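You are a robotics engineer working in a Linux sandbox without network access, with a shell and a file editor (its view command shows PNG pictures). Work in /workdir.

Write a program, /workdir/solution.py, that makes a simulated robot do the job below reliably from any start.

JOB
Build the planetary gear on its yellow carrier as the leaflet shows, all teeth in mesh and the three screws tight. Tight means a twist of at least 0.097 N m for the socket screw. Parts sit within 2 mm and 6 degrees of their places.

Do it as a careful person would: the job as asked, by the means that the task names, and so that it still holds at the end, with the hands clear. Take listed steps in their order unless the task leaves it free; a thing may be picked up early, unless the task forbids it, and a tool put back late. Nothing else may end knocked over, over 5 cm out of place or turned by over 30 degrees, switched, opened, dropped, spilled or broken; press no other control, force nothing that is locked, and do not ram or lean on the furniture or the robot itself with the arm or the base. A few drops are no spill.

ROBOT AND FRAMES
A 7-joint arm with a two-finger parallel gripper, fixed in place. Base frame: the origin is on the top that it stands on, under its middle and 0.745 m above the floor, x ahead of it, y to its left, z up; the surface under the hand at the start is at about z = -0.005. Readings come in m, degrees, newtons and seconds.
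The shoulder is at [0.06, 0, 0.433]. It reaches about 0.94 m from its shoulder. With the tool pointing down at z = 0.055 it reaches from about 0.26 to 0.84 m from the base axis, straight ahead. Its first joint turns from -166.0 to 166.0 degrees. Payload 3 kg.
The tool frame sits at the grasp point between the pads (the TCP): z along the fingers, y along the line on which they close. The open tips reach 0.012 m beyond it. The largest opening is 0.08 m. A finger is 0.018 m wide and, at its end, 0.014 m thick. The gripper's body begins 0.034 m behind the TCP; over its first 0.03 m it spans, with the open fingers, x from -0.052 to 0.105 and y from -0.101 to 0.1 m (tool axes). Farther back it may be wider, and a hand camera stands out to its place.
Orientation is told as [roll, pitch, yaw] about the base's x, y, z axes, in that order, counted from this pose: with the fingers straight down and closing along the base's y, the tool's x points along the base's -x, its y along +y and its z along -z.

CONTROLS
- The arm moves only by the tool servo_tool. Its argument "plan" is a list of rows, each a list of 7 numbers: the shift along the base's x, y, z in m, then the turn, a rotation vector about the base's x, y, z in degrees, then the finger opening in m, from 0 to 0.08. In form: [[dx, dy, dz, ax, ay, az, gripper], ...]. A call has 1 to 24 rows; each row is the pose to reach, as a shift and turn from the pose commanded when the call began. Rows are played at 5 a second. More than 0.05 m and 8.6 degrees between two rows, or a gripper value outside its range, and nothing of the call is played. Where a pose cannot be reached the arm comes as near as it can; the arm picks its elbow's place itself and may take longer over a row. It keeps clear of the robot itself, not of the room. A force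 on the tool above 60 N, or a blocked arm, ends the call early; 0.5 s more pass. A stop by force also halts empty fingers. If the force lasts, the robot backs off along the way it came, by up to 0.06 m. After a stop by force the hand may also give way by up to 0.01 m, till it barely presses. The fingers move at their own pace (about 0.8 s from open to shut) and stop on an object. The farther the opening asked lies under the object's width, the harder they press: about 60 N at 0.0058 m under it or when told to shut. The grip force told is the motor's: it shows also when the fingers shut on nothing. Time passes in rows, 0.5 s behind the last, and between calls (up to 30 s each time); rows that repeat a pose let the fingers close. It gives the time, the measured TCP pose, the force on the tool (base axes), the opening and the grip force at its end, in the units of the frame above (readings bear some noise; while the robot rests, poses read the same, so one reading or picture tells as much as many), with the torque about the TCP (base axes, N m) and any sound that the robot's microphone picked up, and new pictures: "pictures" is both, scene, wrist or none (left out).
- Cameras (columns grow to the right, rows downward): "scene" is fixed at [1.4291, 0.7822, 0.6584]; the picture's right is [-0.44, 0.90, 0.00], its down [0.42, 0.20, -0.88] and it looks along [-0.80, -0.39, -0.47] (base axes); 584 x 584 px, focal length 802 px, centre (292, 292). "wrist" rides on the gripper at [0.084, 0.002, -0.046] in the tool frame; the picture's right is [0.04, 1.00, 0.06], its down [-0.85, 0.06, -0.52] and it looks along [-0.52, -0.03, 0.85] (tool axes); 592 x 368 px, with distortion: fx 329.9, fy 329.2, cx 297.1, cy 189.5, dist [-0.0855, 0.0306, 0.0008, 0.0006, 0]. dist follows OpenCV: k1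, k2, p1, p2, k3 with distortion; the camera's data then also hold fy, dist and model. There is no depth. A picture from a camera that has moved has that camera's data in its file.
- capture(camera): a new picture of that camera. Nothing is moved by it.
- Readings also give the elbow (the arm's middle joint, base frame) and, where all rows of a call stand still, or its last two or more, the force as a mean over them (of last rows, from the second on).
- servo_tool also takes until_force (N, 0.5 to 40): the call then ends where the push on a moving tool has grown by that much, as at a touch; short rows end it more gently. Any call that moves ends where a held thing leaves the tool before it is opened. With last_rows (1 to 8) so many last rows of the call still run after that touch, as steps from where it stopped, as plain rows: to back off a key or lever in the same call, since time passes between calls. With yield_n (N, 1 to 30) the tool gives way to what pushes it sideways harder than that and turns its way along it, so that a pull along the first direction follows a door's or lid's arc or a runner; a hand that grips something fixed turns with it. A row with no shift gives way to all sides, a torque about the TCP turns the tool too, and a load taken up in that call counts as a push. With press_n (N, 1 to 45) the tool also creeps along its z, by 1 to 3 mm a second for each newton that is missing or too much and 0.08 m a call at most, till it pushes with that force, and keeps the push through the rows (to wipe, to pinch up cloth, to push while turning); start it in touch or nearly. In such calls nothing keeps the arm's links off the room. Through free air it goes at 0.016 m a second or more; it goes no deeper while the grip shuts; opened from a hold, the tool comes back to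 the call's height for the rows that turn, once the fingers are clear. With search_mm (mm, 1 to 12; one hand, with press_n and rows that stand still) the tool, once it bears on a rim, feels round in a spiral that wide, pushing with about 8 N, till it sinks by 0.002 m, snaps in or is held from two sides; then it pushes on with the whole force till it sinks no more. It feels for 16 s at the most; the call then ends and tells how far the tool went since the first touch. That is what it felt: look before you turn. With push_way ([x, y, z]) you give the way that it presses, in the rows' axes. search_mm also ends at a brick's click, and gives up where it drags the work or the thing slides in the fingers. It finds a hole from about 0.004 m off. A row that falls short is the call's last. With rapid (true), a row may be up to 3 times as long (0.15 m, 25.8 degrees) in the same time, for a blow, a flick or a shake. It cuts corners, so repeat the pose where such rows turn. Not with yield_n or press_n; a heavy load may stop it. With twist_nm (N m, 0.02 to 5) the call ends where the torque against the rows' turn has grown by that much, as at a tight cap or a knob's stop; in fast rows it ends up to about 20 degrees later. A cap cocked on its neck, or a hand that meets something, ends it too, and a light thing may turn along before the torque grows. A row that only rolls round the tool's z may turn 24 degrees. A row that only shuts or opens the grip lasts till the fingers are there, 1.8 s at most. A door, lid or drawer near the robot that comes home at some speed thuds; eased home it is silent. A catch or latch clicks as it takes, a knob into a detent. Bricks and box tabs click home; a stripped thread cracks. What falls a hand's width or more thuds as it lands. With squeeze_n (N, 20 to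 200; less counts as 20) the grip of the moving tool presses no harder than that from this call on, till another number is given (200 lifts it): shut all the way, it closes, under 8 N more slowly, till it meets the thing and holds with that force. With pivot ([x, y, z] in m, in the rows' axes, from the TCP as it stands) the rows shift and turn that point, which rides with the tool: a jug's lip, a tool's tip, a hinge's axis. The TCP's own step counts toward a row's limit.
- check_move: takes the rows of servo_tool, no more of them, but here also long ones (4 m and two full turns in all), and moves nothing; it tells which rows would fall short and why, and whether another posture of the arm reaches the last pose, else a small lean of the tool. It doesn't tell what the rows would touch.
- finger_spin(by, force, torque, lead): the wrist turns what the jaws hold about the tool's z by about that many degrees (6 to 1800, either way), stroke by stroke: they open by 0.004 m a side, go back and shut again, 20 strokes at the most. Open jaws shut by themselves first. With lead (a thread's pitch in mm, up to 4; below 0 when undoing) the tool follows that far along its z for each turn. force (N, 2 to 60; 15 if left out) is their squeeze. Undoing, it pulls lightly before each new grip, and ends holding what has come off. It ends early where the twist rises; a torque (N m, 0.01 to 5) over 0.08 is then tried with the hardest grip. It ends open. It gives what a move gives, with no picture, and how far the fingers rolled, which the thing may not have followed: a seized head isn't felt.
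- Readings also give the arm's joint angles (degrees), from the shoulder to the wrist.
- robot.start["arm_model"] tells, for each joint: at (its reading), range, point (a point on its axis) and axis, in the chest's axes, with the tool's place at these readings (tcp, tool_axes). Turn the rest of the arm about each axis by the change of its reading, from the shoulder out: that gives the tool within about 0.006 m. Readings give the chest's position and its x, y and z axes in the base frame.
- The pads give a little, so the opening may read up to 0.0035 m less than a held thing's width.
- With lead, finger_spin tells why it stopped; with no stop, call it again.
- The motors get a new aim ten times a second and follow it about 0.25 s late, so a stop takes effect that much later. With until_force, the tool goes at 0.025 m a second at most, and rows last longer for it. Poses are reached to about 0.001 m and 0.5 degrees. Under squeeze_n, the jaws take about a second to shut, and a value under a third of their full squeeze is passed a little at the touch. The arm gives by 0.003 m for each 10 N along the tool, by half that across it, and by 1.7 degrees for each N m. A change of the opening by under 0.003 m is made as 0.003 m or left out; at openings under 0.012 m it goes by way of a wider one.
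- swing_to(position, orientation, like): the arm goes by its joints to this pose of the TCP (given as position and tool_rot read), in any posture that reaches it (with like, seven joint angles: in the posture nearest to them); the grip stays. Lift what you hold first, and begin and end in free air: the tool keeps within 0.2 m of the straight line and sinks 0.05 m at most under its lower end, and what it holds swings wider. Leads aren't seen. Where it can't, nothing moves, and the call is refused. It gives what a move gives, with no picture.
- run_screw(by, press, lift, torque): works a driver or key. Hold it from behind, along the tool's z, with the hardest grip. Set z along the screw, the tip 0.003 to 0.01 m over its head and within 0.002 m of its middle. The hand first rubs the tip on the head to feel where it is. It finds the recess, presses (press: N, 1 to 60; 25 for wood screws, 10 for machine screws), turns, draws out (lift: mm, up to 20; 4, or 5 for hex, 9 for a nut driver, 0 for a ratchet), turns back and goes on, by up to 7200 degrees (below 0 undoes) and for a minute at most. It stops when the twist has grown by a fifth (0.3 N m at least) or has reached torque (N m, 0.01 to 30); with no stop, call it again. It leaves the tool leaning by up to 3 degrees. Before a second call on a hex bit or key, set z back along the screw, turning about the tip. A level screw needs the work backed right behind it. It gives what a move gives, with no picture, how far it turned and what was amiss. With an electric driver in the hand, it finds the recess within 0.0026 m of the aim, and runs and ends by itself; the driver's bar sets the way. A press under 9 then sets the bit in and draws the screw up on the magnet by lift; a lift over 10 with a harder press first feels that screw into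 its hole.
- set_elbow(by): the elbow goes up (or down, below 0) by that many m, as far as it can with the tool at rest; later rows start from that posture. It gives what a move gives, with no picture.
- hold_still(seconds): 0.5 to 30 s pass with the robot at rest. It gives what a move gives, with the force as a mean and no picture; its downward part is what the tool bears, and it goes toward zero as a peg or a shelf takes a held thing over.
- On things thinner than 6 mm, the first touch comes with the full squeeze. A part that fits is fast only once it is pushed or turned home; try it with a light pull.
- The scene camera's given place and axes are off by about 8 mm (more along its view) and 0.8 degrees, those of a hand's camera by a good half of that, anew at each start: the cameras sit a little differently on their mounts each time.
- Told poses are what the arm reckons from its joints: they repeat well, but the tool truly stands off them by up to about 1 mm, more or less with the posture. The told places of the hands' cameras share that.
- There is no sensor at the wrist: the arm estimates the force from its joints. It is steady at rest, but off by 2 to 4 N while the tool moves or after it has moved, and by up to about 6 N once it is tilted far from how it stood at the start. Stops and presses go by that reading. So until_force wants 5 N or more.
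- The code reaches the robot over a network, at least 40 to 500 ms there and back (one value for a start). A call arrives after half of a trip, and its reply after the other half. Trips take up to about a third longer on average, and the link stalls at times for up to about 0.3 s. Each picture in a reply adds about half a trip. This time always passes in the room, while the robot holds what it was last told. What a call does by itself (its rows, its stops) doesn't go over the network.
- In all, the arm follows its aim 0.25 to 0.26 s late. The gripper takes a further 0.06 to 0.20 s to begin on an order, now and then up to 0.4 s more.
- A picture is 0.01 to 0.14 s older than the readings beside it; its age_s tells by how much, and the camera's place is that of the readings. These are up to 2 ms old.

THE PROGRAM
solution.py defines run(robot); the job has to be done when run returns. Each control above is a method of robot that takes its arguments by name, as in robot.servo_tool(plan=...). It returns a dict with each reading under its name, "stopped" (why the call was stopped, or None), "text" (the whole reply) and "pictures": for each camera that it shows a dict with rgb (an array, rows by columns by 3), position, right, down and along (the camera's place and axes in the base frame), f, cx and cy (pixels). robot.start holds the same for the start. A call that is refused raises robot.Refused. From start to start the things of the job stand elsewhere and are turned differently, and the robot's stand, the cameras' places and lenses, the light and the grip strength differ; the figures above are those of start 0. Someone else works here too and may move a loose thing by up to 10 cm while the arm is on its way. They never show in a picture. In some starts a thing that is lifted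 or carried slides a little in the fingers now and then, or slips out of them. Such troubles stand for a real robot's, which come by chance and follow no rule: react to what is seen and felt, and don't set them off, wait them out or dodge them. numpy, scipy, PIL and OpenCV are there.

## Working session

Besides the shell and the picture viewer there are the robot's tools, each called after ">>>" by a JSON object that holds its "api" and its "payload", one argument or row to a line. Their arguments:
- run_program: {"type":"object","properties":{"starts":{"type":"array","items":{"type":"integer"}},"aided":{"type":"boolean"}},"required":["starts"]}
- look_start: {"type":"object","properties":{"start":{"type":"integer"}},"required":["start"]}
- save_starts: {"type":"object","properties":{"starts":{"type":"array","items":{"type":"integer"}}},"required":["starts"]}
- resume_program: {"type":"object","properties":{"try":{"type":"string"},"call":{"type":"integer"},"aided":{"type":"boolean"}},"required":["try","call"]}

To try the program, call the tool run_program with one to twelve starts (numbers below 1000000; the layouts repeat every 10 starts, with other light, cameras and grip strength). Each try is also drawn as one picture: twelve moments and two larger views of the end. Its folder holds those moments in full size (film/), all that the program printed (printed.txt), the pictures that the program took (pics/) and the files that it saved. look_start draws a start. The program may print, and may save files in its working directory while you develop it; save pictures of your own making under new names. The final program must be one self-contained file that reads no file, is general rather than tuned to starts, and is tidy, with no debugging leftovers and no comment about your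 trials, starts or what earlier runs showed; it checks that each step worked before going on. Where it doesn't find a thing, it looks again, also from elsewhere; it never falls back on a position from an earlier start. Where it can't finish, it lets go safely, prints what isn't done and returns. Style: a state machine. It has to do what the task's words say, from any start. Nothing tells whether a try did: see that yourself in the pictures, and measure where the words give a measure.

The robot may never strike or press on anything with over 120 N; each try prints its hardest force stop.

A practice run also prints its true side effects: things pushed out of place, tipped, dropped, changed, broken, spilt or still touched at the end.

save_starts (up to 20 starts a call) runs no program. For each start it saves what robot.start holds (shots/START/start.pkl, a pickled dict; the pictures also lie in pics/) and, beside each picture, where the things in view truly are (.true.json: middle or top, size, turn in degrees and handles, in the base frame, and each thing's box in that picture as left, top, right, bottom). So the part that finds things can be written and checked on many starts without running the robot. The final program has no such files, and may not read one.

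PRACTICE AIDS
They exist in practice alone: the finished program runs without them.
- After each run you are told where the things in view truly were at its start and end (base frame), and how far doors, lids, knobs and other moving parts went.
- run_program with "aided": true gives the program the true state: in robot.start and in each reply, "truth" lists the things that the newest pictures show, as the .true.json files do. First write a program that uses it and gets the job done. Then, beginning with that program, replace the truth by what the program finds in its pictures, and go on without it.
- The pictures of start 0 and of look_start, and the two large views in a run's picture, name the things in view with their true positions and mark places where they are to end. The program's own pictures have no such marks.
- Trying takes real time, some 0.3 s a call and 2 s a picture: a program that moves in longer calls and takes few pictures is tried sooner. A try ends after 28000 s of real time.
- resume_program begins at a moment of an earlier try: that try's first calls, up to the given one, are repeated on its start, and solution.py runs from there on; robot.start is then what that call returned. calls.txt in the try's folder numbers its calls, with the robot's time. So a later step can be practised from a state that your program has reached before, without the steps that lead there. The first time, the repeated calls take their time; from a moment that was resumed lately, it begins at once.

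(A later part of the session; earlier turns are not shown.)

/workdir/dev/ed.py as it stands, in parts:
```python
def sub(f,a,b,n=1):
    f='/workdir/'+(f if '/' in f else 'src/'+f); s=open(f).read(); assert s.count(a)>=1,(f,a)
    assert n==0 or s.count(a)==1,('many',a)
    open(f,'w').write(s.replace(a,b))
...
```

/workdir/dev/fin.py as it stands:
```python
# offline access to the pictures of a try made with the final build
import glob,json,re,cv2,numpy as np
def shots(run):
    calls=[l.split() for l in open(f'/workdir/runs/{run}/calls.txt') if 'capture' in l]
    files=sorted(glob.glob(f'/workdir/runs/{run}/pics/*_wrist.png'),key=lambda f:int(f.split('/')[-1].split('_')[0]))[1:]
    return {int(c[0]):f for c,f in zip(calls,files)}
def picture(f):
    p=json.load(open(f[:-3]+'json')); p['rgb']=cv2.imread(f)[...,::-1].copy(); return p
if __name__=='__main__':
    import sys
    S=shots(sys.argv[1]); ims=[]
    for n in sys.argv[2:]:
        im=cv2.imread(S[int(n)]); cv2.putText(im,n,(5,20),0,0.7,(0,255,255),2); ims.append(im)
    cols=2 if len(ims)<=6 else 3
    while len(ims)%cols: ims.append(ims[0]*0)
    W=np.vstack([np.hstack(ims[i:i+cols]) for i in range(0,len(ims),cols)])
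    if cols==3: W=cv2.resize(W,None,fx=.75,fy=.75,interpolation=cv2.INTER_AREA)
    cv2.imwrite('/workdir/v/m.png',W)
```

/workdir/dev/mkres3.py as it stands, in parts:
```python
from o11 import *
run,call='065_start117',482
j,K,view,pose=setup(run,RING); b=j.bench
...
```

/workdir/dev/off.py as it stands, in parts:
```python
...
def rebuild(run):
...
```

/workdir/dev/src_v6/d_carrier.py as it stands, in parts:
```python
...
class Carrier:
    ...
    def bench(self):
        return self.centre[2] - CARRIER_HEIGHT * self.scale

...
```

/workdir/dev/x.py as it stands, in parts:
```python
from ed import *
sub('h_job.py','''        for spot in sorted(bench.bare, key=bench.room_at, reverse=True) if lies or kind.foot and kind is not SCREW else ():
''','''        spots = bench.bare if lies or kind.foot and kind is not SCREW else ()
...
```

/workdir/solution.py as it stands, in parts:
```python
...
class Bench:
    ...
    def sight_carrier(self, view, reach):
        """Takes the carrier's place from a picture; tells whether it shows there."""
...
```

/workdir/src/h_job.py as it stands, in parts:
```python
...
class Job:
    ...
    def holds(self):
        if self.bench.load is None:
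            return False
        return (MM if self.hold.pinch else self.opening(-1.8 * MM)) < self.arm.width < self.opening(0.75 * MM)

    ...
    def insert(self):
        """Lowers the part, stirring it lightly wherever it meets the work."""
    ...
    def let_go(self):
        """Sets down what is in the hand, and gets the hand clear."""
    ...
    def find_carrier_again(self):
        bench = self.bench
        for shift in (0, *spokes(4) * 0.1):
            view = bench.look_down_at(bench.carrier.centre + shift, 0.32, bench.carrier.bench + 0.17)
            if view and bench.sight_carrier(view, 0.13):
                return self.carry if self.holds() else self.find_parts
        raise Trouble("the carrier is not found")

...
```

```bash
cd /workdir/dev && python3 - <<'E'
import fin,cv2,numpy as np
rows=[('110',[429,441,483]),('111',[227,239,295]),('111',[586,602,696]),('111',[706,793,803]),('111',[819,841,904]),('112',[153,168,221]),('112',[497,525,572]),('114',[548,564,600]),('116',[232,247,266]),('119',[448,457,505])]
ims=[]
for s,ks in rows:
    S=fin.shots('065_start'+s)
    for k in ks:
        im=cv2.resize(cv2.imread(S[k]),None,fx=.45,fy=.45,interpolation=cv2.INTER_AREA); cv2.putText(im,f'{s}:{k}',(3,14),0,0.5,(0,255,255),1); ims.append(im)
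cv2.imwrite('/workdir/v/m.png',np.vstack([np.hstack(ims[i:i+6]) for i in range(0,30,6)]))
E
```

```text
(no output)
```

View /workdir/v/m.png

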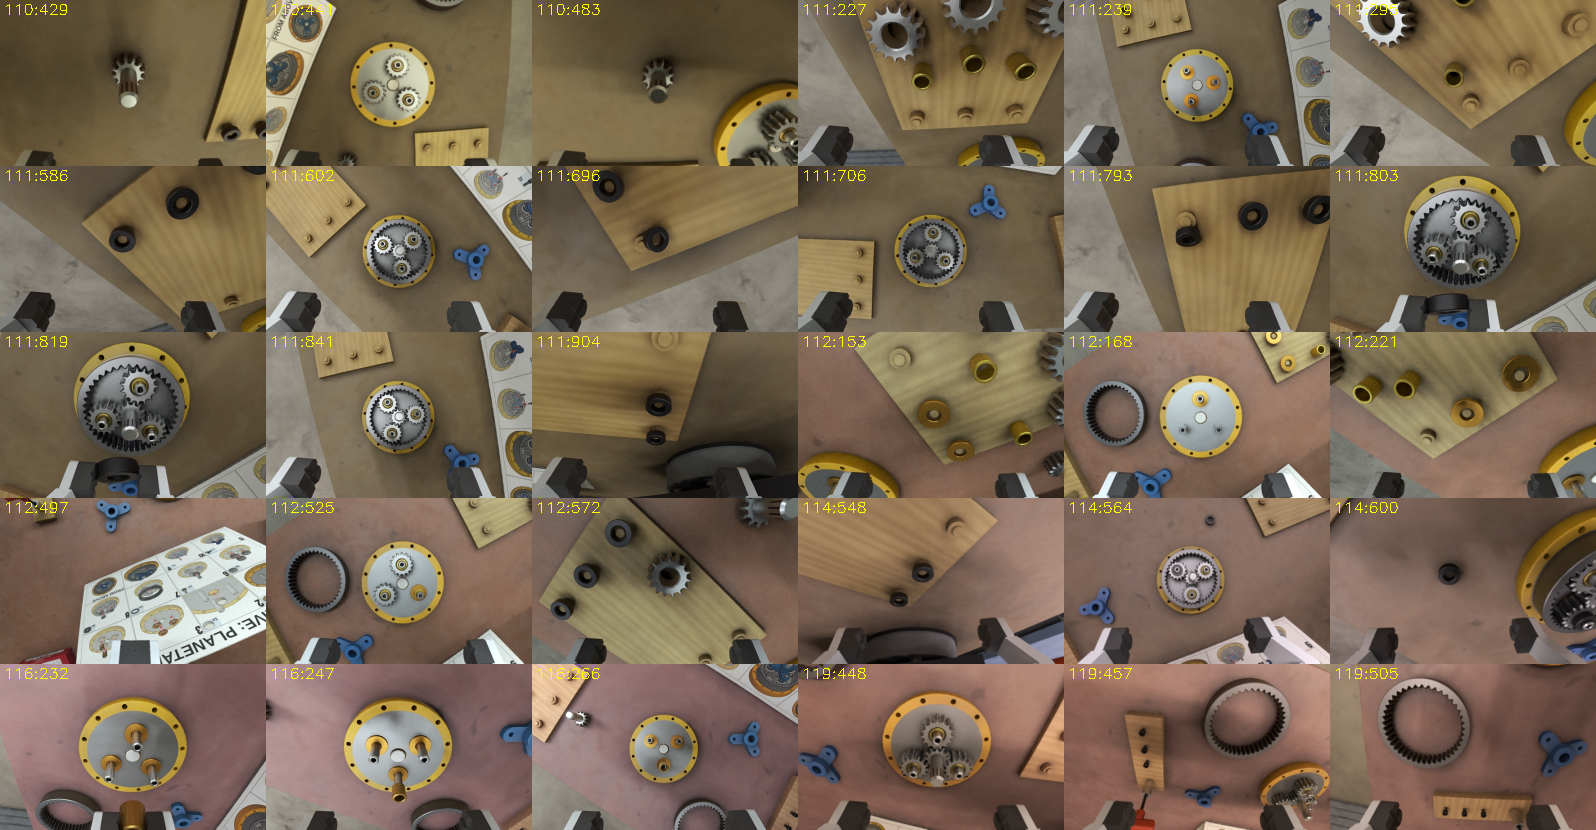

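```bash
cd /workdir/dev && sed -n 474,530p ../runs/065_start112/calls.txt | awk '{printf "%s ",$0; if(NR%4==0) print ""}' | cut -c1-220; python3 - <<'E'
from off import *
j,K,view,pose=rebuild('065_start112')
print(j.bench.carrier)
for k in K:
    if 470<k<530: print(k,pose(k))
E
python3 fin.py 065_start112 478 490 494 497
```

```text
474 789.6 s servo_tool 475 789.8 s capture 476 790.2 s check_move 477 792.2 s servo_tool 
478 792.5 s capture 479 795.1 s servo_tool 480 795.4 s check_move 481 798.7 s servo_tool 
482 801.8 s servo_tool 483 804.6 s servo_tool 484 806.9 s servo_tool 485 808.1 s servo_tool 
486 808.4 s check_move 487 812.1 s servo_tool 488 812.4 s check_move 489 816.1 s servo_tool 
490 816.4 s capture 491 818.3 s set_elbow 492 818.5 s check_move 493 821.5 s servo_tool 
494 821.7 s capture 495 822.1 s check_move 496 825.2 s servo_tool 497 825.4 s capture 
498 825.8 s check_move 499 826.1 s check_move 500 826.4 s check_move 501 826.6 s check_move 
502 826.8 s check_move 503 827.1 s check_move 504 828.4 s servo_tool 505 833.5 s swing_to 
506 833.7 s check_move 507 834.0 s check_move 508 834.2 s check_move 509 834.5 s check_move 
510 834.7 s check_move 511 835.0 s check_move 512 836.1 s swing_to 513 836.4 s check_move 
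514 836.6 s check_move 515 836.9 s check_move 516 837.1 s check_move 517 837.3 s check_move 
518 837.5 s check_move 519 839.3 s servo_tool 520 839.5 s check_move 521 840.9 s servo_tool 
522 842.6 s servo_tool 523 842.9 s check_move 524 845.4 s servo_tool 525 845.6 s capture 
526 846.1 s check_move 527 848.6 s servo_tool 528 848.8 s capture 529 849.2 s check_move 
530 851.7 s servo_tool 
Carrier(centre=array([0.3063, 0.4306, 0.0113]), turn=-29.524446603433166, scale=1.0298826467312712)
475 [  0.3394   0.1503   0.1777 113.7882  -0.2554   0.0987]
478 [  0.3119   0.1129   0.1017 113.8717  -0.2689  -0.19  ]
490 [  0.2719   0.4841   0.2369 120.0041  39.7326   0.0377]
494 [  0.2904   0.7299   0.3444 164.9645  29.662   -0.2213]
497 [  0.0314   0.5791   0.344  164.985   29.8171  -0.0119]
525 [  0.2855   0.4398   0.2446 150.002   29.6313  -0.0081]
528 [  0.2905   0.7302   0.344  164.8679  29.746    0.087 ]
```

View /workdir/v/m.png

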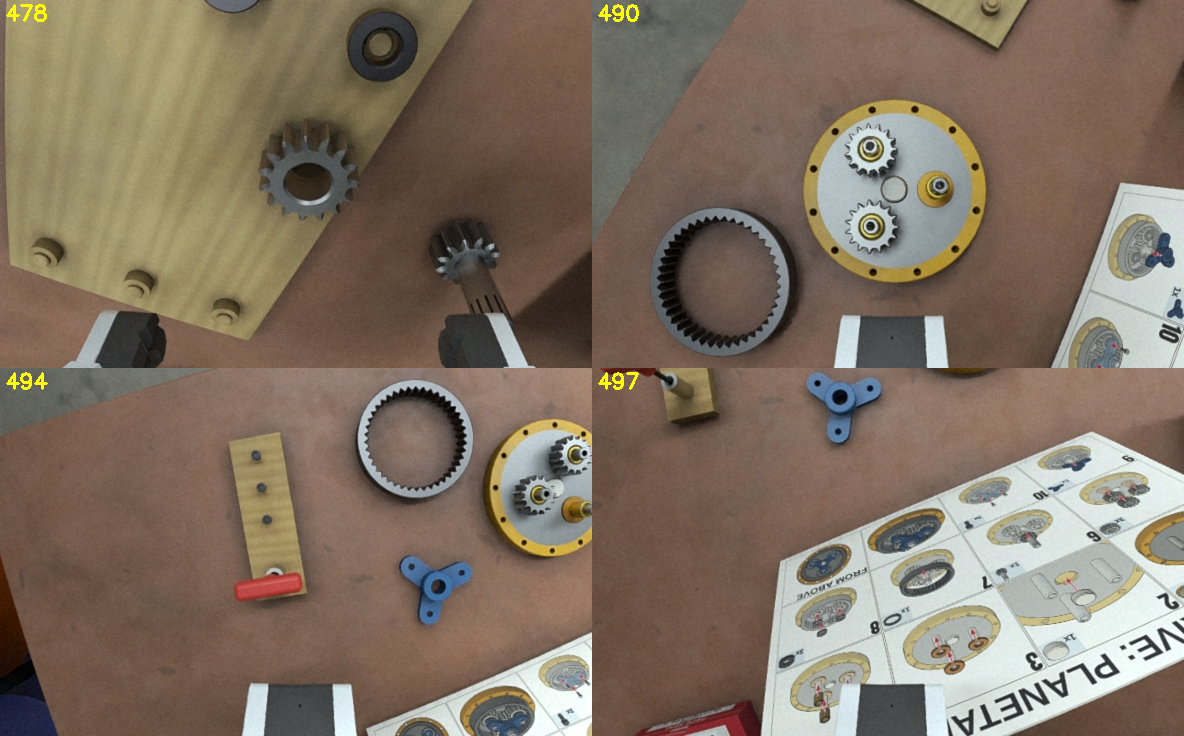

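```bash
cd /workdir && python3 - <<'E'
import sys; sys.path.insert(0,'dev')
from ed import *
sub('h_job.py','''            if view and bench.sight_carrier(view, 0.13):
                return self.carry if self.holds() else self.find_parts
''','''            if bench.load is not None and not self.holds():
                self.let_go()
            if view and bench.sight_carrier(view, 0.13):
                return self.carry if self.holds() else self.find_parts
''')
E
rm -rf dev/src_v7 && cp -r src dev/src_v7 && ./build.sh final && python3 dev/unused.py; awk 'length>120' solution.py | wc -l; grep -n "NOTE\|TRUE\| open(\|pickle" solution.py | head; diff solution.py runs/065_start110/solution.py | grep -c '^[<>]'
```

```text
2027 solution.py
unused def run 2017
0
53
```

>>> {"api": "run_program", "payload": {
  "starts": [120,121,122,123,124,125,126,127,128,129]
}}

```text
start 120: the program ran to its end; ended at 2028 s after 961 calls; force stops 1, the hardest at 60 N; side effects: none; picture: runs/068_start120/film.png
truly, at the start (base frame, m): thrust washer middle [0.55, 0.44, 0.015], turned 29.0 degrees; thrust washer middle [0.555, 0.387, 0.015], turned -167.0 degrees; thrust washer middle [0.56, 0.334, 0.015], turned 165.0 degrees; needle bearing middle [0.615, 0.455, 0.014], turned 150.0 degrees; needle bearing middle [0.617, 0.409, 0.014], turned 81.0 degrees; needle bearing middle [0.624, 0.326, 0.014], turned -177.0 degrees; planet gear middle [0.661, 0.455, 0.014], turned -62.0 degrees; planet gear middle [0.68, 0.4, 0.014], turned -21.0 degrees; planet gear middle [0.667, 0.339, 0.014], turned 128.0 degrees; spacer collar middle [0.736, 0.46, 0.017], turned -174.0 degrees; spacer collar middle [0.742, 0.407, 0.017], turned -89.0 degrees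; spacer collar middle [0.747, 0.353, 0.017], turned 156.0 degrees; thrust button middle [0.577, 0.197, -0.001], turned -170.0 degrees; sun gear middle [0.663, 0.203, 0.028], turned 165.0 degrees; ring gear middle [0.216, 0.34, 0.008], turned -161.0 degrees; keeper plate middle [0.225, 0.187, 0.007], turned -178.0 degrees
truly, at the end (base frame, m): planet gear middle [0.45, 0.223, 0.031], turned -71.0 degrees; planet gear middle [0.403, 0.263, 0.031], turned -72.0 degrees; planet gear middle [0.461, 0.284, 0.031], turned 121.0 degrees; spacer collar middle [0.403, 0.264, 0.046], turned 121.0 degrees; spacer collar middle [0.461, 0.284, 0.046], turned 27.0 degrees; spacer collar middle [0.45, 0.223, 0.046], turned 157.0 degrees; sun gear middle [0.438, 0.257, 0.053], turned 170.0 degrees; ring gear middle [0.438, 0.256, 0.029], turned -178.0 degrees; keeper plate middle [0.441, 0.249, 0.062], turned -160.0 degrees; socket screw middle [0.45, 0.223, 0.055], turned -41.0 degrees; socket screw middle [0.461, 0.284, 0.055], turned 171.0 degrees; socket screw middle [0.403, 0.264, 0.055], turned -67.0 degrees; planet carrier middle [0.438, 0.257, 0.025], turned -160.0 degrees; leaflet middle [0.445, -0.02, 0.121], turned 159.0 degrees; gear parts board middle [0.649, 0.397, 0.005], turned -174.0 degrees; hex key middle [0.037, 0.292, 0.061], turned -159.0 degrees

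start 121: the program ran to its end; ended at 2086 s after 1031 calls; force stops 1, the hardest at 60 N; side effects: none; picture: runs/068_start121/film.png
truly, at the start (base frame, m): thrust washer middle [0.051, -0.421, 0.017], turned 143.0 degrees; thrust washer middle [0.092, -0.377, 0.017], turned 112.0 degrees; thrust washer middle [0.134, -0.335, 0.017], turned -43.0 degrees; needle bearing middle [0.015, -0.362, 0.016], turned -164.0 degrees; needle bearing middle [0.037, -0.321, 0.016], turned 141.0 degrees; needle bearing middle [0.075, -0.297, 0.016], turned 110.0 degrees; planet gear middle [-0.025, -0.342, 0.016], turned -81.0 degrees; planet gear middle [0.003, -0.29, 0.016], turned 54.0 degrees; planet gear middle [0.052, -0.25, 0.016], turned -155.0 degrees; spacer collar middle [-0.085, -0.289, 0.019], turned -44.0 degrees; spacer collar middle [-0.043, -0.246, 0.019], turned -169.0 degrees; spacer collar middle [-0.001, -0.203, 0.019], turned -44.0 degrees; thrust button middle [0.242, -0.279, 0.0], turned -68.0 degrees; sun gear middle [0.153, -0.153, 0.028], turned 4.0 degrees; ring gear middle [0.378, -0.633, 0.008], turned -56.0 degrees; keeper plate middle [0.435, -0.439, 0.007], turned -46.0 degrees
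truly, at the end (base frame, m): planet gear middle [0.283, -0.413, 0.031], turned -101.0 degrees; planet gear middle [0.224, -0.425, 0.031], turned 66.0 degrees; planet gear middle [0.264, -0.469, 0.031], turned -151.0 degrees; spacer collar middle [0.283, -0.412, 0.046], turned -43.0 degrees; spacer collar middle [0.224, -0.425, 0.046], turned 173.0 degrees; spacer collar middle [0.264, -0.47, 0.046], turned -44.0 degrees; sun gear middle [0.258, -0.436, 0.053], turned 12.0 degrees; ring gear middle [0.257, -0.436, 0.029], turned 29.0 degrees; keeper plate middle [0.264, -0.43, 0.062], turned -48.0 degrees; socket screw middle [0.264, -0.469, 0.054], turned -150.0 degrees; socket screw middle [0.283, -0.412, 0.054], turned -42.0 degrees; socket screw middle [0.224, -0.425, 0.054], turned 4.0 degrees; planet carrier middle [0.257, -0.435, 0.025], turned -48.0 degrees; hex key middle [0.539, -0.608, 0.06], turned -30.0 degrees; gear parts board middle [0.025, -0.312, 0.007], turned -44.0 degrees; leaflet middle [0.54, -0.265, 0.137], turned -48.0 degrees

start 122: the program ran to its end; ended at 1252 s after 869 calls; force stops 0; side effects: none; picture: runs/068_start122/film.png
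truly, at the start (base frame, m): thrust washer middle [0.429, 0.231, 0.01], turned 89.0 degrees; thrust washer middle [0.371, 0.233, 0.01], turned -105.0 degrees; thrust washer middle [0.313, 0.233, 0.01], turned 67.0 degrees; needle bearing middle [0.422, 0.153, 0.01], turned -175.0 degrees; needle bearing middle [0.39, 0.176, 0.01], turned 172.0 degrees; needle bearing middle [0.305, 0.166, 0.01], turned 38.0 degrees; planet gear middle [0.436, 0.105, 0.01], turned -90.0 degrees; planet gear middle [0.368, 0.109, 0.01], turned -102.0 degrees; planet gear middle [0.31, 0.111, 0.01], turned -135.0 degrees; spacer collar middle [0.423, 0.046, 0.012], turned 88.0 degrees; spacer collar middle [0.366, 0.048, 0.012], turned 150.0 degrees; spacer collar middle [0.309, 0.05, 0.012], turned -11.0 degrees; thrust button middle [0.232, 0.253, -0.005], turned 111.0 degrees; sun gear middle [0.207, 0.13, 0.023], turned 44.0 degrees; ring gear middle [0.399, 0.577, 0.003], turned 93.0 degrees; keeper plate middle [0.225, 0.595, 0.002], turned 68.0 degrees
truly, at the end (base frame, m): thrust washer middle [0.338, 0.414, 0.014], turned 125.0 degrees; thrust washer middle [0.254, 0.457, 0.014], turned -137.0 degrees; thrust washer middle [0.306, 0.466, 0.014], turned 53.0 degrees; needle bearing middle [0.422, 0.153, 0.01], turned -175.0 degrees; needle bearing middle [0.39, 0.176, 0.01], turned 172.0 degrees; needle bearing middle [0.305, 0.166, 0.01], turned 38.0 degrees; planet gear middle [0.436, 0.105, 0.01], turned -90.0 degrees; planet gear middle [0.368, 0.109, 0.01], turned -102.0 degrees; planet gear middle [0.31, 0.111, 0.01], turned -135.0 degrees; spacer collar middle [0.423, 0.046, 0.012], turned 88.0 degrees; spacer collar middle [0.366, 0.048, 0.012], turned 150.0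 degrees; spacer collar middle [0.309, 0.05, 0.012], turned -11.0 degrees; thrust button middle [0.306, 0.431, 0.011], turned 135.0 degrees; sun gear middle [0.207, 0.13, 0.023], turned 44.0 degrees; ring gear middle [0.399, 0.577, 0.003], turned 93.0 degrees; keeper plate middle [0.225, 0.595, 0.002], turned 68.0 degrees
Not done, because no free way is found: 1 x thrust washer not fitted; 3 x needle bearing not fitted; 3 x planet gear not fitted; 1 x sun gear not fitted; 1 x ring gear not fitted; 3 x spacer collar not fitted; 1 x keeper plate not fitted; 3 x socket screw not tight

start 123: the program ran to its end; ended at 1948 s after 1014 calls; force stops 0; side effects: none; picture: runs/068_start123/film.png
truly, at the start (base frame, m): thrust washer middle [0.36, -0.049, 0.017], turned -4.0 degrees; thrust washer middle [0.368, 0.003, 0.017], turned -12.0 degrees; thrust washer middle [0.375, 0.057, 0.017], turned 1.0 degrees; needle bearing middle [0.291, -0.022, 0.015], turned 55.0 degrees; needle bearing middle [0.292, 0.023, 0.015], turned -69.0 degrees; needle bearing middle [0.3, 0.067, 0.015], turned 163.0 degrees; planet gear middle [0.231, -0.032, 0.015], turned -164.0 degrees; planet gear middle [0.239, 0.022, 0.015], turned 3.0 degrees; planet gear middle [0.261, 0.082, 0.015], turned -157.0 degrees; spacer collar middle [0.166, -0.023, 0.018], turned -8.0 degrees; spacer collar middle [0.174, 0.031, 0.018], turned -64.0 degrees; spacer collar middle [0.181, 0.084, 0.018], turned -8.0 degrees; thrust button middle [0.347, 0.152, 0.0], turned 32.0 degrees; sun gear middle [0.235, 0.204, 0.025], turned -5.0 degrees; ring gear middle [0.715, 0.058, 0.007], turned 6.0 degrees; keeper plate middle [0.716, 0.2, 0.006], turned -9.0 degrees
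truly, at the end (base frame, m): planet gear middle [0.492, 0.069, 0.028], turned 167.0 degrees; planet gear middle [0.534, 0.104, 0.028], turned 24.0 degrees; planet gear middle [0.544, 0.051, 0.028], turned -145.0 degrees; spacer collar middle [0.492, 0.068, 0.041], turned -122.0 degrees; spacer collar middle [0.534, 0.105, 0.041], turned -36.0 degrees; spacer collar middle [0.544, 0.05, 0.041], turned -33.0 degrees; sun gear middle [0.523, 0.074, 0.047], turned -20.0 degrees; ring gear middle [0.523, 0.075, 0.026], turned 32.0 degrees; keeper plate middle [0.526, 0.082, 0.055], turned -19.0 degrees; socket screw middle [0.544, 0.051, 0.049], turned -32.0 degrees; socket screw middle [0.533, 0.104, 0.049], turned -144.0 degrees; socket screw middle [0.492, 0.068, 0.049], turned -77.0 degrees; planet carrier middle [0.523, 0.074, 0.022], turned -19.0 degrees; gear parts board middle [0.271, 0.017, 0.007], turned -8.0 degrees; leaflet middle [0.379, 0.406, 0.135], turned 20.0 degrees; hex key middle [0.887, 0.225, 0.054], turned 1.0 degrees

start 124: the program ran to its end; ended at 1849 s after 966 calls; force stops 0; side effects: none; picture: runs/068_start124/film.png
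truly, at the start (base frame, m): thrust washer middle [0.434, 0.045, 0.015], turned -127.0 degrees; thrust washer middle [0.392, 0.08, 0.015], turned 46.0 degrees; thrust washer middle [0.351, 0.114, 0.015], turned 81.0 degrees; needle bearing middle [0.402, 0.018, 0.014], turned 70.0 degrees; needle bearing middle [0.364, 0.021, 0.014], turned 128.0 degrees; needle bearing middle [0.311, 0.086, 0.014], turned -155.0 degrees; planet gear middle [0.363, -0.037, 0.014], turned -116.0 degrees; planet gear middle [0.325, 0.002, 0.014], turned 134.0 degrees; planet gear middle [0.275, 0.022, 0.014], turned 133.0 degrees; spacer collar middle [0.321, -0.093, 0.017], turned -57.0 degrees; spacer collar middle [0.279, -0.059, 0.017], turned 51.0 degrees; spacer collar middle [0.237, -0.025, 0.017], turned 51.0 degrees; thrust button middle [0.298, 0.263, -0.001], turned 58.0 degrees; sun gear middle [0.374, 0.208, 0.025], turned 26.0 degrees; ring gear middle [0.715, 0.386, 0.007], turned 54.0 degrees; keeper plate middle [0.599, 0.468, 0.006], turned 68.0 degrees
truly, at the end (base frame, m): planet gear middle [0.474, 0.287, 0.028], turned 167.0 degrees; planet gear middle [0.462, 0.341, 0.028], turned 96.0 degrees; planet gear middle [0.422, 0.304, 0.028], turned 98.0 degrees; spacer collar middle [0.474, 0.288, 0.041], turned -105.0 degrees; spacer collar middle [0.462, 0.341, 0.041], turned -34.0 degrees; spacer collar middle [0.422, 0.304, 0.041], turned -50.0 degrees; sun gear middle [0.453, 0.311, 0.047], turned -17.0 degrees; ring gear middle [0.452, 0.31, 0.026], turned 34.0 degrees; keeper plate middle [0.455, 0.319, 0.056], turned -18.0 degrees; socket screw middle [0.422, 0.305, 0.049], turned 113.0 degrees; socket screw middle [0.462, 0.342, 0.049], turned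 177.0 degrees; socket screw middle [0.474, 0.288, 0.049], turned 175.0 degrees; planet carrier middle [0.453, 0.311, 0.022], turned -18.0 degrees; leaflet middle [0.298, 0.502, 0.118], turned 47.0 degrees; gear parts board middle [0.336, 0.01, 0.006], turned 51.0 degrees; hex key middle [0.588, 0.613, 0.054], turned 59.0 degrees

start 125: the program ran to its end; ended at 2039 s after 1056 calls; force stops 0; side effects: none; picture: runs/068_start125/film.png
truly, at the start (base frame, m): thrust washer middle [0.123, -0.425, 0.014], turned -77.0 degrees; thrust washer middle [0.171, -0.391, 0.014], turned 154.0 degrees; thrust washer middle [0.218, -0.358, 0.014], turned 105.0 degrees; needle bearing middle [0.106, -0.384, 0.013], turned -83.0 degrees; needle bearing middle [0.127, -0.354, 0.013], turned -92.0 degrees; needle bearing middle [0.163, -0.326, 0.013], turned 106.0 degrees; planet gear middle [0.044, -0.333, 0.013], turned -106.0 degrees; planet gear middle [0.116, -0.303, 0.013], turned -166.0 degrees; planet gear middle [0.157, -0.256, 0.013], turned -136.0 degrees; spacer collar middle [0.016, -0.273, 0.016], turned -55.0 degrees; spacer collar middle [0.063, -0.239, 0.016], turned 114.0 degrees; spacer collar middle [0.111, -0.206, 0.016], turned 132.0 degrees; thrust button middle [0.227, -0.268, -0.002], turned -33.0 degrees; sun gear middle [0.166, -0.171, 0.025], turned -58.0 degrees; ring gear middle [0.396, -0.655, 0.006], turned -53.0 degrees; keeper plate middle [0.512, -0.532, 0.005], turned -81.0 degrees
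truly, at the end (base frame, m): planet gear middle [0.375, -0.477, 0.028], turned -127.0 degrees; planet gear middle [0.346, -0.428, 0.028], turned 162.0 degrees; planet gear middle [0.318, -0.478, 0.028], turned -50.0 degrees; spacer collar middle [0.375, -0.478, 0.042], turned -55.0 degrees; spacer collar middle [0.346, -0.427, 0.042], turned 0.0 degrees; spacer collar middle [0.317, -0.478, 0.042], turned 132.0 degrees; sun gear middle [0.346, -0.461, 0.049], turned -59.0 degrees; ring gear middle [0.347, -0.462, 0.026], turned -145.0 degrees; keeper plate middle [0.354, -0.465, 0.058], turned -119.0 degrees; socket screw middle [0.376, -0.477, 0.051], turned 74.0 degrees; socket screw middle [0.346, -0.427, 0.051], turned -12.0 degrees; socket screw middle [0.317, -0.478, 0.051], turned 11.0 degrees; planet carrier middle [0.346, -0.461, 0.023], turned 1.0 degrees; gear parts board middle [0.117, -0.315, 0.005], turned -55.0 degrees; leaflet middle [0.445, -0.166, 0.127], turned -31.0 degrees; hex key middle [0.639, -0.637, 0.056], turned -58.0 degrees

start 126: the program ran to its end; ended at 2153 s after 1056 calls; force stops 0; side effects: none; picture: runs/068_start126/film.png
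truly, at the start (base frame, m): thrust washer middle [0.411, -0.13, 0.014], turned -149.0 degrees; thrust washer middle [0.37, -0.082, 0.014], turned 47.0 degrees; thrust washer middle [0.329, -0.035, 0.014], turned -156.0 degrees; needle bearing middle [0.379, -0.173, 0.012], turned -171.0 degrees; needle bearing middle [0.335, -0.142, 0.012], turned -140.0 degrees; needle bearing middle [0.271, -0.057, 0.012], turned -137.0 degrees; planet gear middle [0.32, -0.218, 0.012], turned -59.0 degrees; planet gear middle [0.27, -0.163, 0.012], turned 165.0 degrees; planet gear middle [0.235, -0.108, 0.012], turned -11.0 degrees; spacer collar middle [0.272, -0.252, 0.016], turned 41.0 degrees; spacer collar middle [0.231, -0.204, 0.016], turned 80.0 degrees; spacer collar middle [0.19, -0.157, 0.016], turned 41.0 degrees; thrust button middle [0.283, 0.06, -0.002], turned 36.0 degrees; sun gear middle [0.428, -0.032, 0.023], turned 40.0 degrees; ring gear middle [0.722, 0.158, 0.005], turned 18.0 degrees; keeper plate middle [0.558, 0.316, 0.004], turned 45.0 degrees
truly, at the end (base frame, m): thrust washer middle [0.529, 0.155, 0.015], turned 19.0 degrees; planet gear middle [0.567, 0.114, 0.026], turned -90.0 degrees; planet gear middle [0.53, 0.155, 0.026], turned 127.0 degrees; planet gear middle [0.513, 0.103, 0.026], turned 53.0 degrees; spacer collar middle [0.567, 0.114, 0.039], turned 42.0 degrees; spacer collar middle [0.529, 0.154, 0.039], turned 75.0 degrees; spacer collar middle [0.513, 0.102, 0.039], turned 36.0 degrees; sun gear middle [0.537, 0.124, 0.046], turned 43.0 degrees; ring gear middle [0.536, 0.124, 0.024], turned 38.0 degrees; keeper plate middle [0.535, 0.131, 0.054], turned 13.0 degrees; socket screw middle [0.567, 0.114, 0.047], turned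 -163.0 degrees; socket screw middle [0.513, 0.102, 0.047], turned 161.0 degrees; socket screw middle [0.529, 0.155, 0.047], turned 121.0 degrees; planet carrier middle [0.536, 0.124, 0.02], turned 13.0 degrees; leaflet middle [0.367, 0.39, 0.131], turned 44.0 degrees; gear parts board middle [0.301, -0.143, 0.004], turned 41.0 degrees

start 127: the program ran to its end; ended at 1825 s after 970 calls; force stops 1, the hardest at 88 N; side effects: none; picture: runs/068_start127/film.png
truly, at the start (base frame, m): thrust washer middle [0.536, 0.384, 0.013], turned -21.0 degrees; thrust washer middle [0.543, 0.323, 0.013], turned -3.0 degrees; thrust washer middle [0.551, 0.261, 0.013], turned -155.0 degrees; needle bearing middle [0.596, 0.372, 0.012], turned 162.0 degrees; needle bearing middle [0.603, 0.342, 0.012], turned -102.0 degrees; needle bearing middle [0.6, 0.282, 0.012], turned -35.0 degrees; planet gear middle [0.659, 0.399, 0.012], turned -38.0 degrees; planet gear middle [0.667, 0.338, 0.012], turned -55.0 degrees; planet gear middle [0.657, 0.265, 0.012], turned 85.0 degrees; spacer collar middle [0.721, 0.407, 0.015], turned -173.0 degrees; spacer collar middle [0.729, 0.345, 0.015], turned -173.0 degrees; spacer collar middle [0.736, 0.284, 0.015], turned -173.0 degrees; thrust button middle [0.507, 0.174, -0.003], turned -161.0 degrees; sun gear middle [0.643, 0.175, 0.025], turned 175.0 degrees; ring gear middle [0.158, 0.294, 0.005], turned 149.0 degrees; keeper plate middle [0.181, 0.149, 0.004], turned -165.0 degrees
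truly, at the end (base frame, m): planet gear middle [0.348, 0.3, 0.028], turned -46.0 degrees; planet gear middle [0.291, 0.281, 0.028], turned -95.0 degrees; planet gear middle [0.336, 0.242, 0.028], turned 96.0 degrees; spacer collar middle [0.336, 0.241, 0.043], turned -172.0 degrees; spacer collar middle [0.348, 0.3, 0.043], turned 176.0 degrees; sun gear middle [0.325, 0.274, 0.05], turned 169.0 degrees; ring gear middle [0.324, 0.275, 0.026], turned 130.0 degrees; keeper plate middle [0.327, 0.266, 0.059], turned -161.0 degrees; socket screw middle [0.336, 0.241, 0.051], turned -88.0 degrees; socket screw middle [0.348, 0.301, 0.051], turned -169.0 degrees; socket screw middle [0.291, 0.281, 0.051], turned -176.0 degrees; planet carrier middle [0.325, 0.274, 0.022], turned -161.0 degrees; hex key middle [0.008, 0.244, 0.057], turned -175.0 degrees; key block middle [0.003, 0.306, 0.019], turned -175.0 degrees; leaflet middle [0.444, -0.051, 0.129], turned 175.0 degrees; gear parts board middle [0.636, 0.334, 0.003], turned -173.0 degrees

start 128: the program ran to its end; ended at 1867 s after 1001 calls; force stops 0; side effects: none; picture: runs/068_start128/film.png
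truly, at the start (base frame, m): thrust washer middle [0.485, -0.094, 0.01], turned 48.0 degrees; thrust washer middle [0.436, -0.063, 0.01], turned 45.0 degrees; thrust washer middle [0.386, -0.031, 0.01], turned 57.0 degrees; needle bearing middle [0.457, -0.158, 0.01], turned 86.0 degrees; needle bearing middle [0.395, -0.108, 0.01], turned 130.0 degrees; needle bearing middle [0.34, -0.073, 0.01], turned -56.0 degrees; planet gear middle [0.422, -0.192, 0.01], turned -141.0 degrees; planet gear middle [0.371, -0.152, 0.01], turned -101.0 degrees; planet gear middle [0.329, -0.119, 0.01], turned 103.0 degrees; spacer collar middle [0.392, -0.241, 0.012], turned 58.0 degrees; spacer collar middle [0.342, -0.209, 0.012], turned -15.0 degrees; spacer collar middle [0.292, -0.178, 0.012], turned 58.0 degrees; thrust button middle [0.293, 0.041, -0.004], turned 55.0 degrees; sun gear middle [0.248, 0.112, 0.022], turned 17.0 degrees; ring gear middle [0.638, 0.198, 0.003], turned 49.0 degrees; keeper plate middle [0.414, 0.253, 0.002], turned 52.0 degrees
truly, at the end (base frame, m): planet gear middle [0.505, 0.111, 0.025], turned -123.0 degrees; planet gear middle [0.45, 0.121, 0.025], turned -124.0 degrees; planet gear middle [0.47, 0.069, 0.025], turned 68.0 degrees; spacer collar middle [0.506, 0.112, 0.038], turned 60.0 degrees; spacer collar middle [0.451, 0.121, 0.038], turned -31.0 degrees; spacer collar middle [0.47, 0.068, 0.038], turned 43.0 degrees; sun gear middle [0.476, 0.1, 0.045], turned 21.0 degrees; ring gear middle [0.476, 0.1, 0.023], turned -1.0 degrees; keeper plate middle [0.469, 0.105, 0.053], turned 50.0 degrees; socket screw middle [0.45, 0.121, 0.046], turned 176.0 degrees; socket screw middle [0.506, 0.111, 0.046], turned 102.0 degrees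; socket screw middle [0.47, 0.068, 0.046], turned -137.0 degrees; planet carrier middle [0.476, 0.1, 0.019], turned 50.0 degrees; gear parts board middle [0.389, -0.136, 0.001], turned 57.0 degrees; leaflet middle [0.289, 0.395, 0.123], turned 54.0 degrees; hex key middle [0.617, 0.472, 0.052], turned 62.0 degrees

start 129: the program ran to its end; ended at 1691 s after 977 calls; force stops 0; side effects: none; picture: runs/068_start129/film.png
truly, at the start (base frame, m): thrust washer middle [0.391, 0.188, 0.019], turned 53.0 degrees; thrust washer middle [0.347, 0.226, 0.019], turned -128.0 degrees; thrust washer middle [0.304, 0.263, 0.019], turned -113.0 degrees; needle bearing middle [0.358, 0.126, 0.017], turned -151.0 degrees; needle bearing middle [0.314, 0.18, 0.017], turned 115.0 degrees; needle bearing middle [0.263, 0.19, 0.017], turned -139.0 degrees; planet gear middle [0.319, 0.1, 0.017], turned 149.0 degrees; planet gear middle [0.264, 0.127, 0.017], turned 11.0 degrees; planet gear middle [0.22, 0.164, 0.017], turned 36.0 degrees; spacer collar middle [0.266, 0.04, 0.021], turned 50.0 degrees; spacer collar middle [0.222, 0.077, 0.021], turned 50.0 degrees; spacer collar middle [0.178, 0.114, 0.021], turned 50.0 degrees; thrust button middle [0.191, 0.317, 0.001], turned 28.0 degrees; sun gear middle [0.124, 0.286, 0.027], turned 24.0 degrees; ring gear middle [0.627, 0.433, 0.009], turned 57.0 degrees; keeper plate middle [0.481, 0.575, 0.008], turned 74.0 degrees
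truly, at the end (base frame, m): thrust washer middle [0.453, 0.376, 0.018], turned 50.0 degrees; planet gear middle [0.453, 0.377, 0.03], turned 136.0 degrees; planet gear middle [0.428, 0.425, 0.03], turned -7.0 degrees; planet gear middle [0.398, 0.378, 0.03], turned 37.0 degrees; spacer collar middle [0.453, 0.376, 0.043], turned 54.0 degrees; spacer collar middle [0.428, 0.425, 0.043], turned 119.0 degrees; spacer collar middle [0.398, 0.379, 0.043], turned -147.0 degrees; sun gear middle [0.427, 0.394, 0.049], turned 28.0 degrees; ring gear middle [0.426, 0.394, 0.028], turned 84.0 degrees; keeper plate middle [0.419, 0.39, 0.057], turned 118.0 degrees; socket screw middle [0.398, 0.379, 0.051], turned 108.0 degrees; socket screw middle [0.428, 0.425, 0.051], turned -179.0 degrees; socket screw middle [0.453, 0.376, 0.051], turned 132.0 degrees; planet carrier middle [0.426, 0.393, 0.024], turned -2.0 degrees; gear parts board middle [0.285, 0.152, 0.009], turned 50.0 degrees; leaflet middle [0.157, 0.574, 0.129], turned 38.0 degrees
```

>>> {"api": "save_starts", "payload": {
  "starts": [120,121,122,123,124,125,126,127,128,129]
}}

```text
shots/120: start.pkl, pics/000_scene.true.json, pics/000_wrist.true.json
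shots/121: start.pkl, pics/000_scene.true.json, pics/000_wrist.true.json
shots/122: start.pkl, pics/000_scene.true.json, pics/000_wrist.true.json
shots/123: start.pkl, pics/000_scene.true.json, pics/000_wrist.true.json
shots/124: start.pkl, pics/000_scene.true.json, pics/000_wrist.true.json
shots/125: start.pkl, pics/000_scene.true.json, pics/000_wrist.true.json
shots/126: start.pkl, pics/000_scene.true.json, pics/000_wrist.true.json
shots/127: start.pkl, pics/000_scene.true.json, pics/000_wrist.true.json
shots/128: start.pkl, pics/000_scene.true.json, pics/000_wrist.true.json
shots/129: start.pkl, pics/000_scene.true.json, pics/000_wrist.true.json
```

```bash
cd /workdir/dev && python3 - <<'E'
from off import *
j,K,view,pose=rebuild('068_start122')
print(j.bench.carrier, j.bench.leaflet.centre)
L=[l.split() for l in open('../runs/068_start122/calls.txt') if l[0].isdigit()]
s=''
for l in L:
    n=int(l[0])
    if n<130 or n>420: continue
    if l[3]=='capture': print(s,'->',n,pose(n).round(3)); s=''
    else: s+={'servo_tool':'m','check_move':'?','swing_to':'S','set_elbow':'E'}[l[3]]+('!' if len(l)>4 else '')
E
grep -v "servo_tool$\|check_move$\|capture$\|swing_to$\|set_elbow$" ../runs/068_start12[27]/calls.txt | head
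```

```text
Carrier(centre=array([0.3064, 0.4308, 0.0113]), turn=-29.300053322495145, scale=1.0321366670899805) [-0.0323  0.5015  0.0867]
mm?m -> 134 [  0.284   0.488   0.239 134.895  39.888  -0.344]
?m -> 137 [   0.243    0.761    0.338 -179.755   39.954    0.073]
?m -> 140 [  -0.016    0.611    0.339 -179.809   39.962    0.025]
?m -> 143 [ -0.014   0.311   0.339 179.943  39.755  -0.217]
E?m -> 147 [  0.321   0.199   0.338 105.037  39.927  -0.264]
E?m -> 151 [  0.581   0.35    0.338 105.088  39.923  -0.266]
?m -> 154 [  0.514   0.628   0.338 164.747  39.957  -0.187]
?m -> 157 [  0.364   0.627   0.193 150.304  39.767   0.024]
E?m -> 161 [   0.333    0.763    0.201 -165.087   40.019   -0.343]
?m -> 164 [  0.188   0.629   0.191 165.389  39.632  -0.161]
E?m -> 168 [  0.192   0.499   0.172 150.014  39.82   -0.312]
E?m -> 172 [  0.42    0.245   0.195 104.962  39.875  -0.196]
?m -> 175 [  0.316   0.258   0.194 105.03   39.881  -0.208]
E?m -> 179 [ 0.423  0.162  0.197 89.985 39.893  0.284]
?m -> 182 [ 0.354  0.153  0.196 90.056 39.828  0.084]
?m -> 185 [ 0.24   0.179  0.232 74.941 39.844 -0.175]
?m -> 188 [ 0.473  0.257  0.127 71.889 -0.128 -0.089]
?m -> 191 [ 0.429  0.231  0.094 71.868 -0.105 -0.072]
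m?mmmmmmE?m -> 203 [  0.32    0.409   0.137 108.614  -0.088  -0.168]
?mmmmmm?m -> 213 [  0.331   0.423   0.136 150.955  -0.114   0.076]
m?mmm?mmE?m -> 225 [  0.298   0.282   0.127 149.953  -0.238  -0.356]
?m -> 228 [  0.314   0.233   0.093 150.038  -0.263   0.1  ]
m?mmmmmmE?m -> 240 [  0.328   0.415   0.136 132.641  -0.15   -0.17 ]
?mmmmmm?m -> 250 [ 0.312  0.406  0.137 91.081 -0.23  -0.023]
m?mmm?mm?mm?m -> 264 [ 0.331  0.487  0.239 90.014 39.928  0.174]
E?m -> 268 [   0.243    0.762    0.338 -179.876   39.793   -0.148]
?m -> 271 [  -0.016    0.611    0.338 -179.798   39.947   -0.207]
??????mS??????S???????mm?m -> 298 [  0.284   0.488   0.239 135.225  39.628  -0.025]
?m -> 301 [  0.243   0.762   0.338 179.833  40.06   -0.362]
?m -> 304 [ -0.016   0.611   0.339 179.93   39.866  -0.251]
?m -> 307 [  -0.014    0.312    0.338 -179.838   39.977   -0.261]
E?m -> 311 [  0.321   0.198   0.338 104.966  39.948   0.101]
E?m -> 315 [  0.58    0.351   0.337 105.132  39.836  -0.162]
?m -> 318 [  0.514   0.628   0.338 165.049  39.825   0.005]
?m -> 321 [  0.363   0.626   0.193 149.98   39.896  -0.382]
E?m -> 325 [   0.333    0.762    0.2   -165.173   40.06    -0.175]
?m -> 328 [  0.187   0.627   0.191 165.386  39.616  -0.048]
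E?m -> 332 [ 0.407  0.197  0.197 89.928 39.648 -0.245]
?m -> 335 [ 0.366  0.195  0.197 90.013 39.977  0.046]
E?m -> 339 [ 0.239  0.179  0.233 75.148 39.814  0.17 ]
?m -> 342 [ 0.434  0.125  0.196 75.067 39.761 -0.071]
?m -> 345 [ 0.374  0.128  0.196 75.056 39.792 -0.08 ]
?mm -> 349 [  -0.141    0.848    0.19  -104.862   39.933   -0.129]
?mm?m -> 355 [   0.277    0.43     0.245 -119.857   30.35    -0.209]
?m -> 358 [   0.259    0.681    0.338 -105.062   39.84    -0.266]
?mS?m -> 364 [  0.015   0.576   0.344 -90.048  30.039   0.069]
??????mS??????S???????mm?m -> 391 [   0.276    0.43     0.245 -119.984   29.807   -0.103]
?m -> 394 [   0.259    0.68     0.338 -104.946   40.026   -0.184]
?m -> 397 [  0.015   0.576   0.344 -90.141  30.143   0.062]
?m -> 400 [  -0.015    0.311    0.338 -179.826   39.919   -0.267]
E?m -> 404 [  0.321   0.199   0.338 105.044  39.815  -0.321]
E?m -> 408 [  0.58    0.351   0.338 105.011  39.821  -0.114]
E?m -> 412 [  0.513   0.629   0.339 165.122  39.921  -0.101]
?m -> 415 [  0.361   0.626   0.193 150.045  39.874  -0.177]
E?m -> 419 [   0.334    0.762    0.2   -164.978   40.054   -0.122]
```

```bash
cd /workdir/dev && python3 - <<'E'
from off import *
j,K,view,pose=rebuild('068_start122')
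L=[l.split() for l in open('../runs/068_start122/calls.txt') if l[0].isdigit()]
s=''
for l in L:
    n=int(l[0])
    if 130<=n<420 or n<100: continue
    if l[3]=='capture':
        if s not in ('?m','E?m') or pose(n)[2]<.15 or n<130: print(s,'->',n,pose(n).round(3))
        s=''
    else: s+={'servo_tool':'m','check_move':'?','swing_to':'S','set_elbow':'E'}[l[3]]+('!' if len(l)>4 else '')
print(s)
E
python3 fin.py 068_start122 228 240 250 264 349 355; sed -n 240,264p ../runs/068_start122/calls.txt | tr '\n' ';'
```

```text
m?m -> 103 [  0.332   0.423   0.136 150.52   -0.297  -0.269]
m?mmm?mm?m -> 114 [  0.354   0.283   0.128 150.092   0.109  -0.048]
?m -> 117 [  0.37    0.233   0.093 150.103   0.083  -0.012]
m?mmmmmm?mm??m -> 422 [  0.186   0.629   0.191 164.851  39.82   -0.299]
?m -> 446 [   0.191    0.194    0.127 -173.877  -12.249   -0.395]
?????????????????????????mS??????????????????S???????????????????mm?m -> 516 [  0.284   0.489   0.238 135.018  39.786   0.061]
?mm -> 569 [  -0.141    0.85     0.19  -104.954   39.915   -0.163]
?mm?m -> 575 [   0.276    0.43     0.245 -119.842   30.031   -0.294]
?mS??????S??????S???????mm?mm -> 611 [   0.279    0.43     0.245 -120.32    29.739   -0.273]
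??????mS??????S???????mm?m -> 694 [  0.284   0.489   0.238 134.897  39.76   -0.189]
??????mS??????S???????mm?m -> 779 [  0.284   0.488   0.239 135.085  39.837  -0.041]
E??????mS??????S???????mm
240 399.9 s capture;241 400.2 s check_move;242 401.9 s servo_tool;243 403.8 s servo_tool;244 405.4 s servo_tool;245 409.4 s servo_tool;246 411.2 s servo_tool;247 413.3 s servo_tool;248 413.6 s check_move;249 415.8 s servo_tool;250 416.0 s capture;251 419.2 s servo_tool;252 419.4 s check_move;253 420.9 s servo_tool;254 425.7 s servo_tool;255 427.6 s servo_tool;256 427.8 s check_move;257 429.3 s servo_tool;258 431.1 s servo_tool;259 431.9 s check_move;260 434.1 s servo_tool;261 435.4 s servo_tool;262 435.7 s check_move;263 437.7 s servo_tool;264 437.9 s capture;
```

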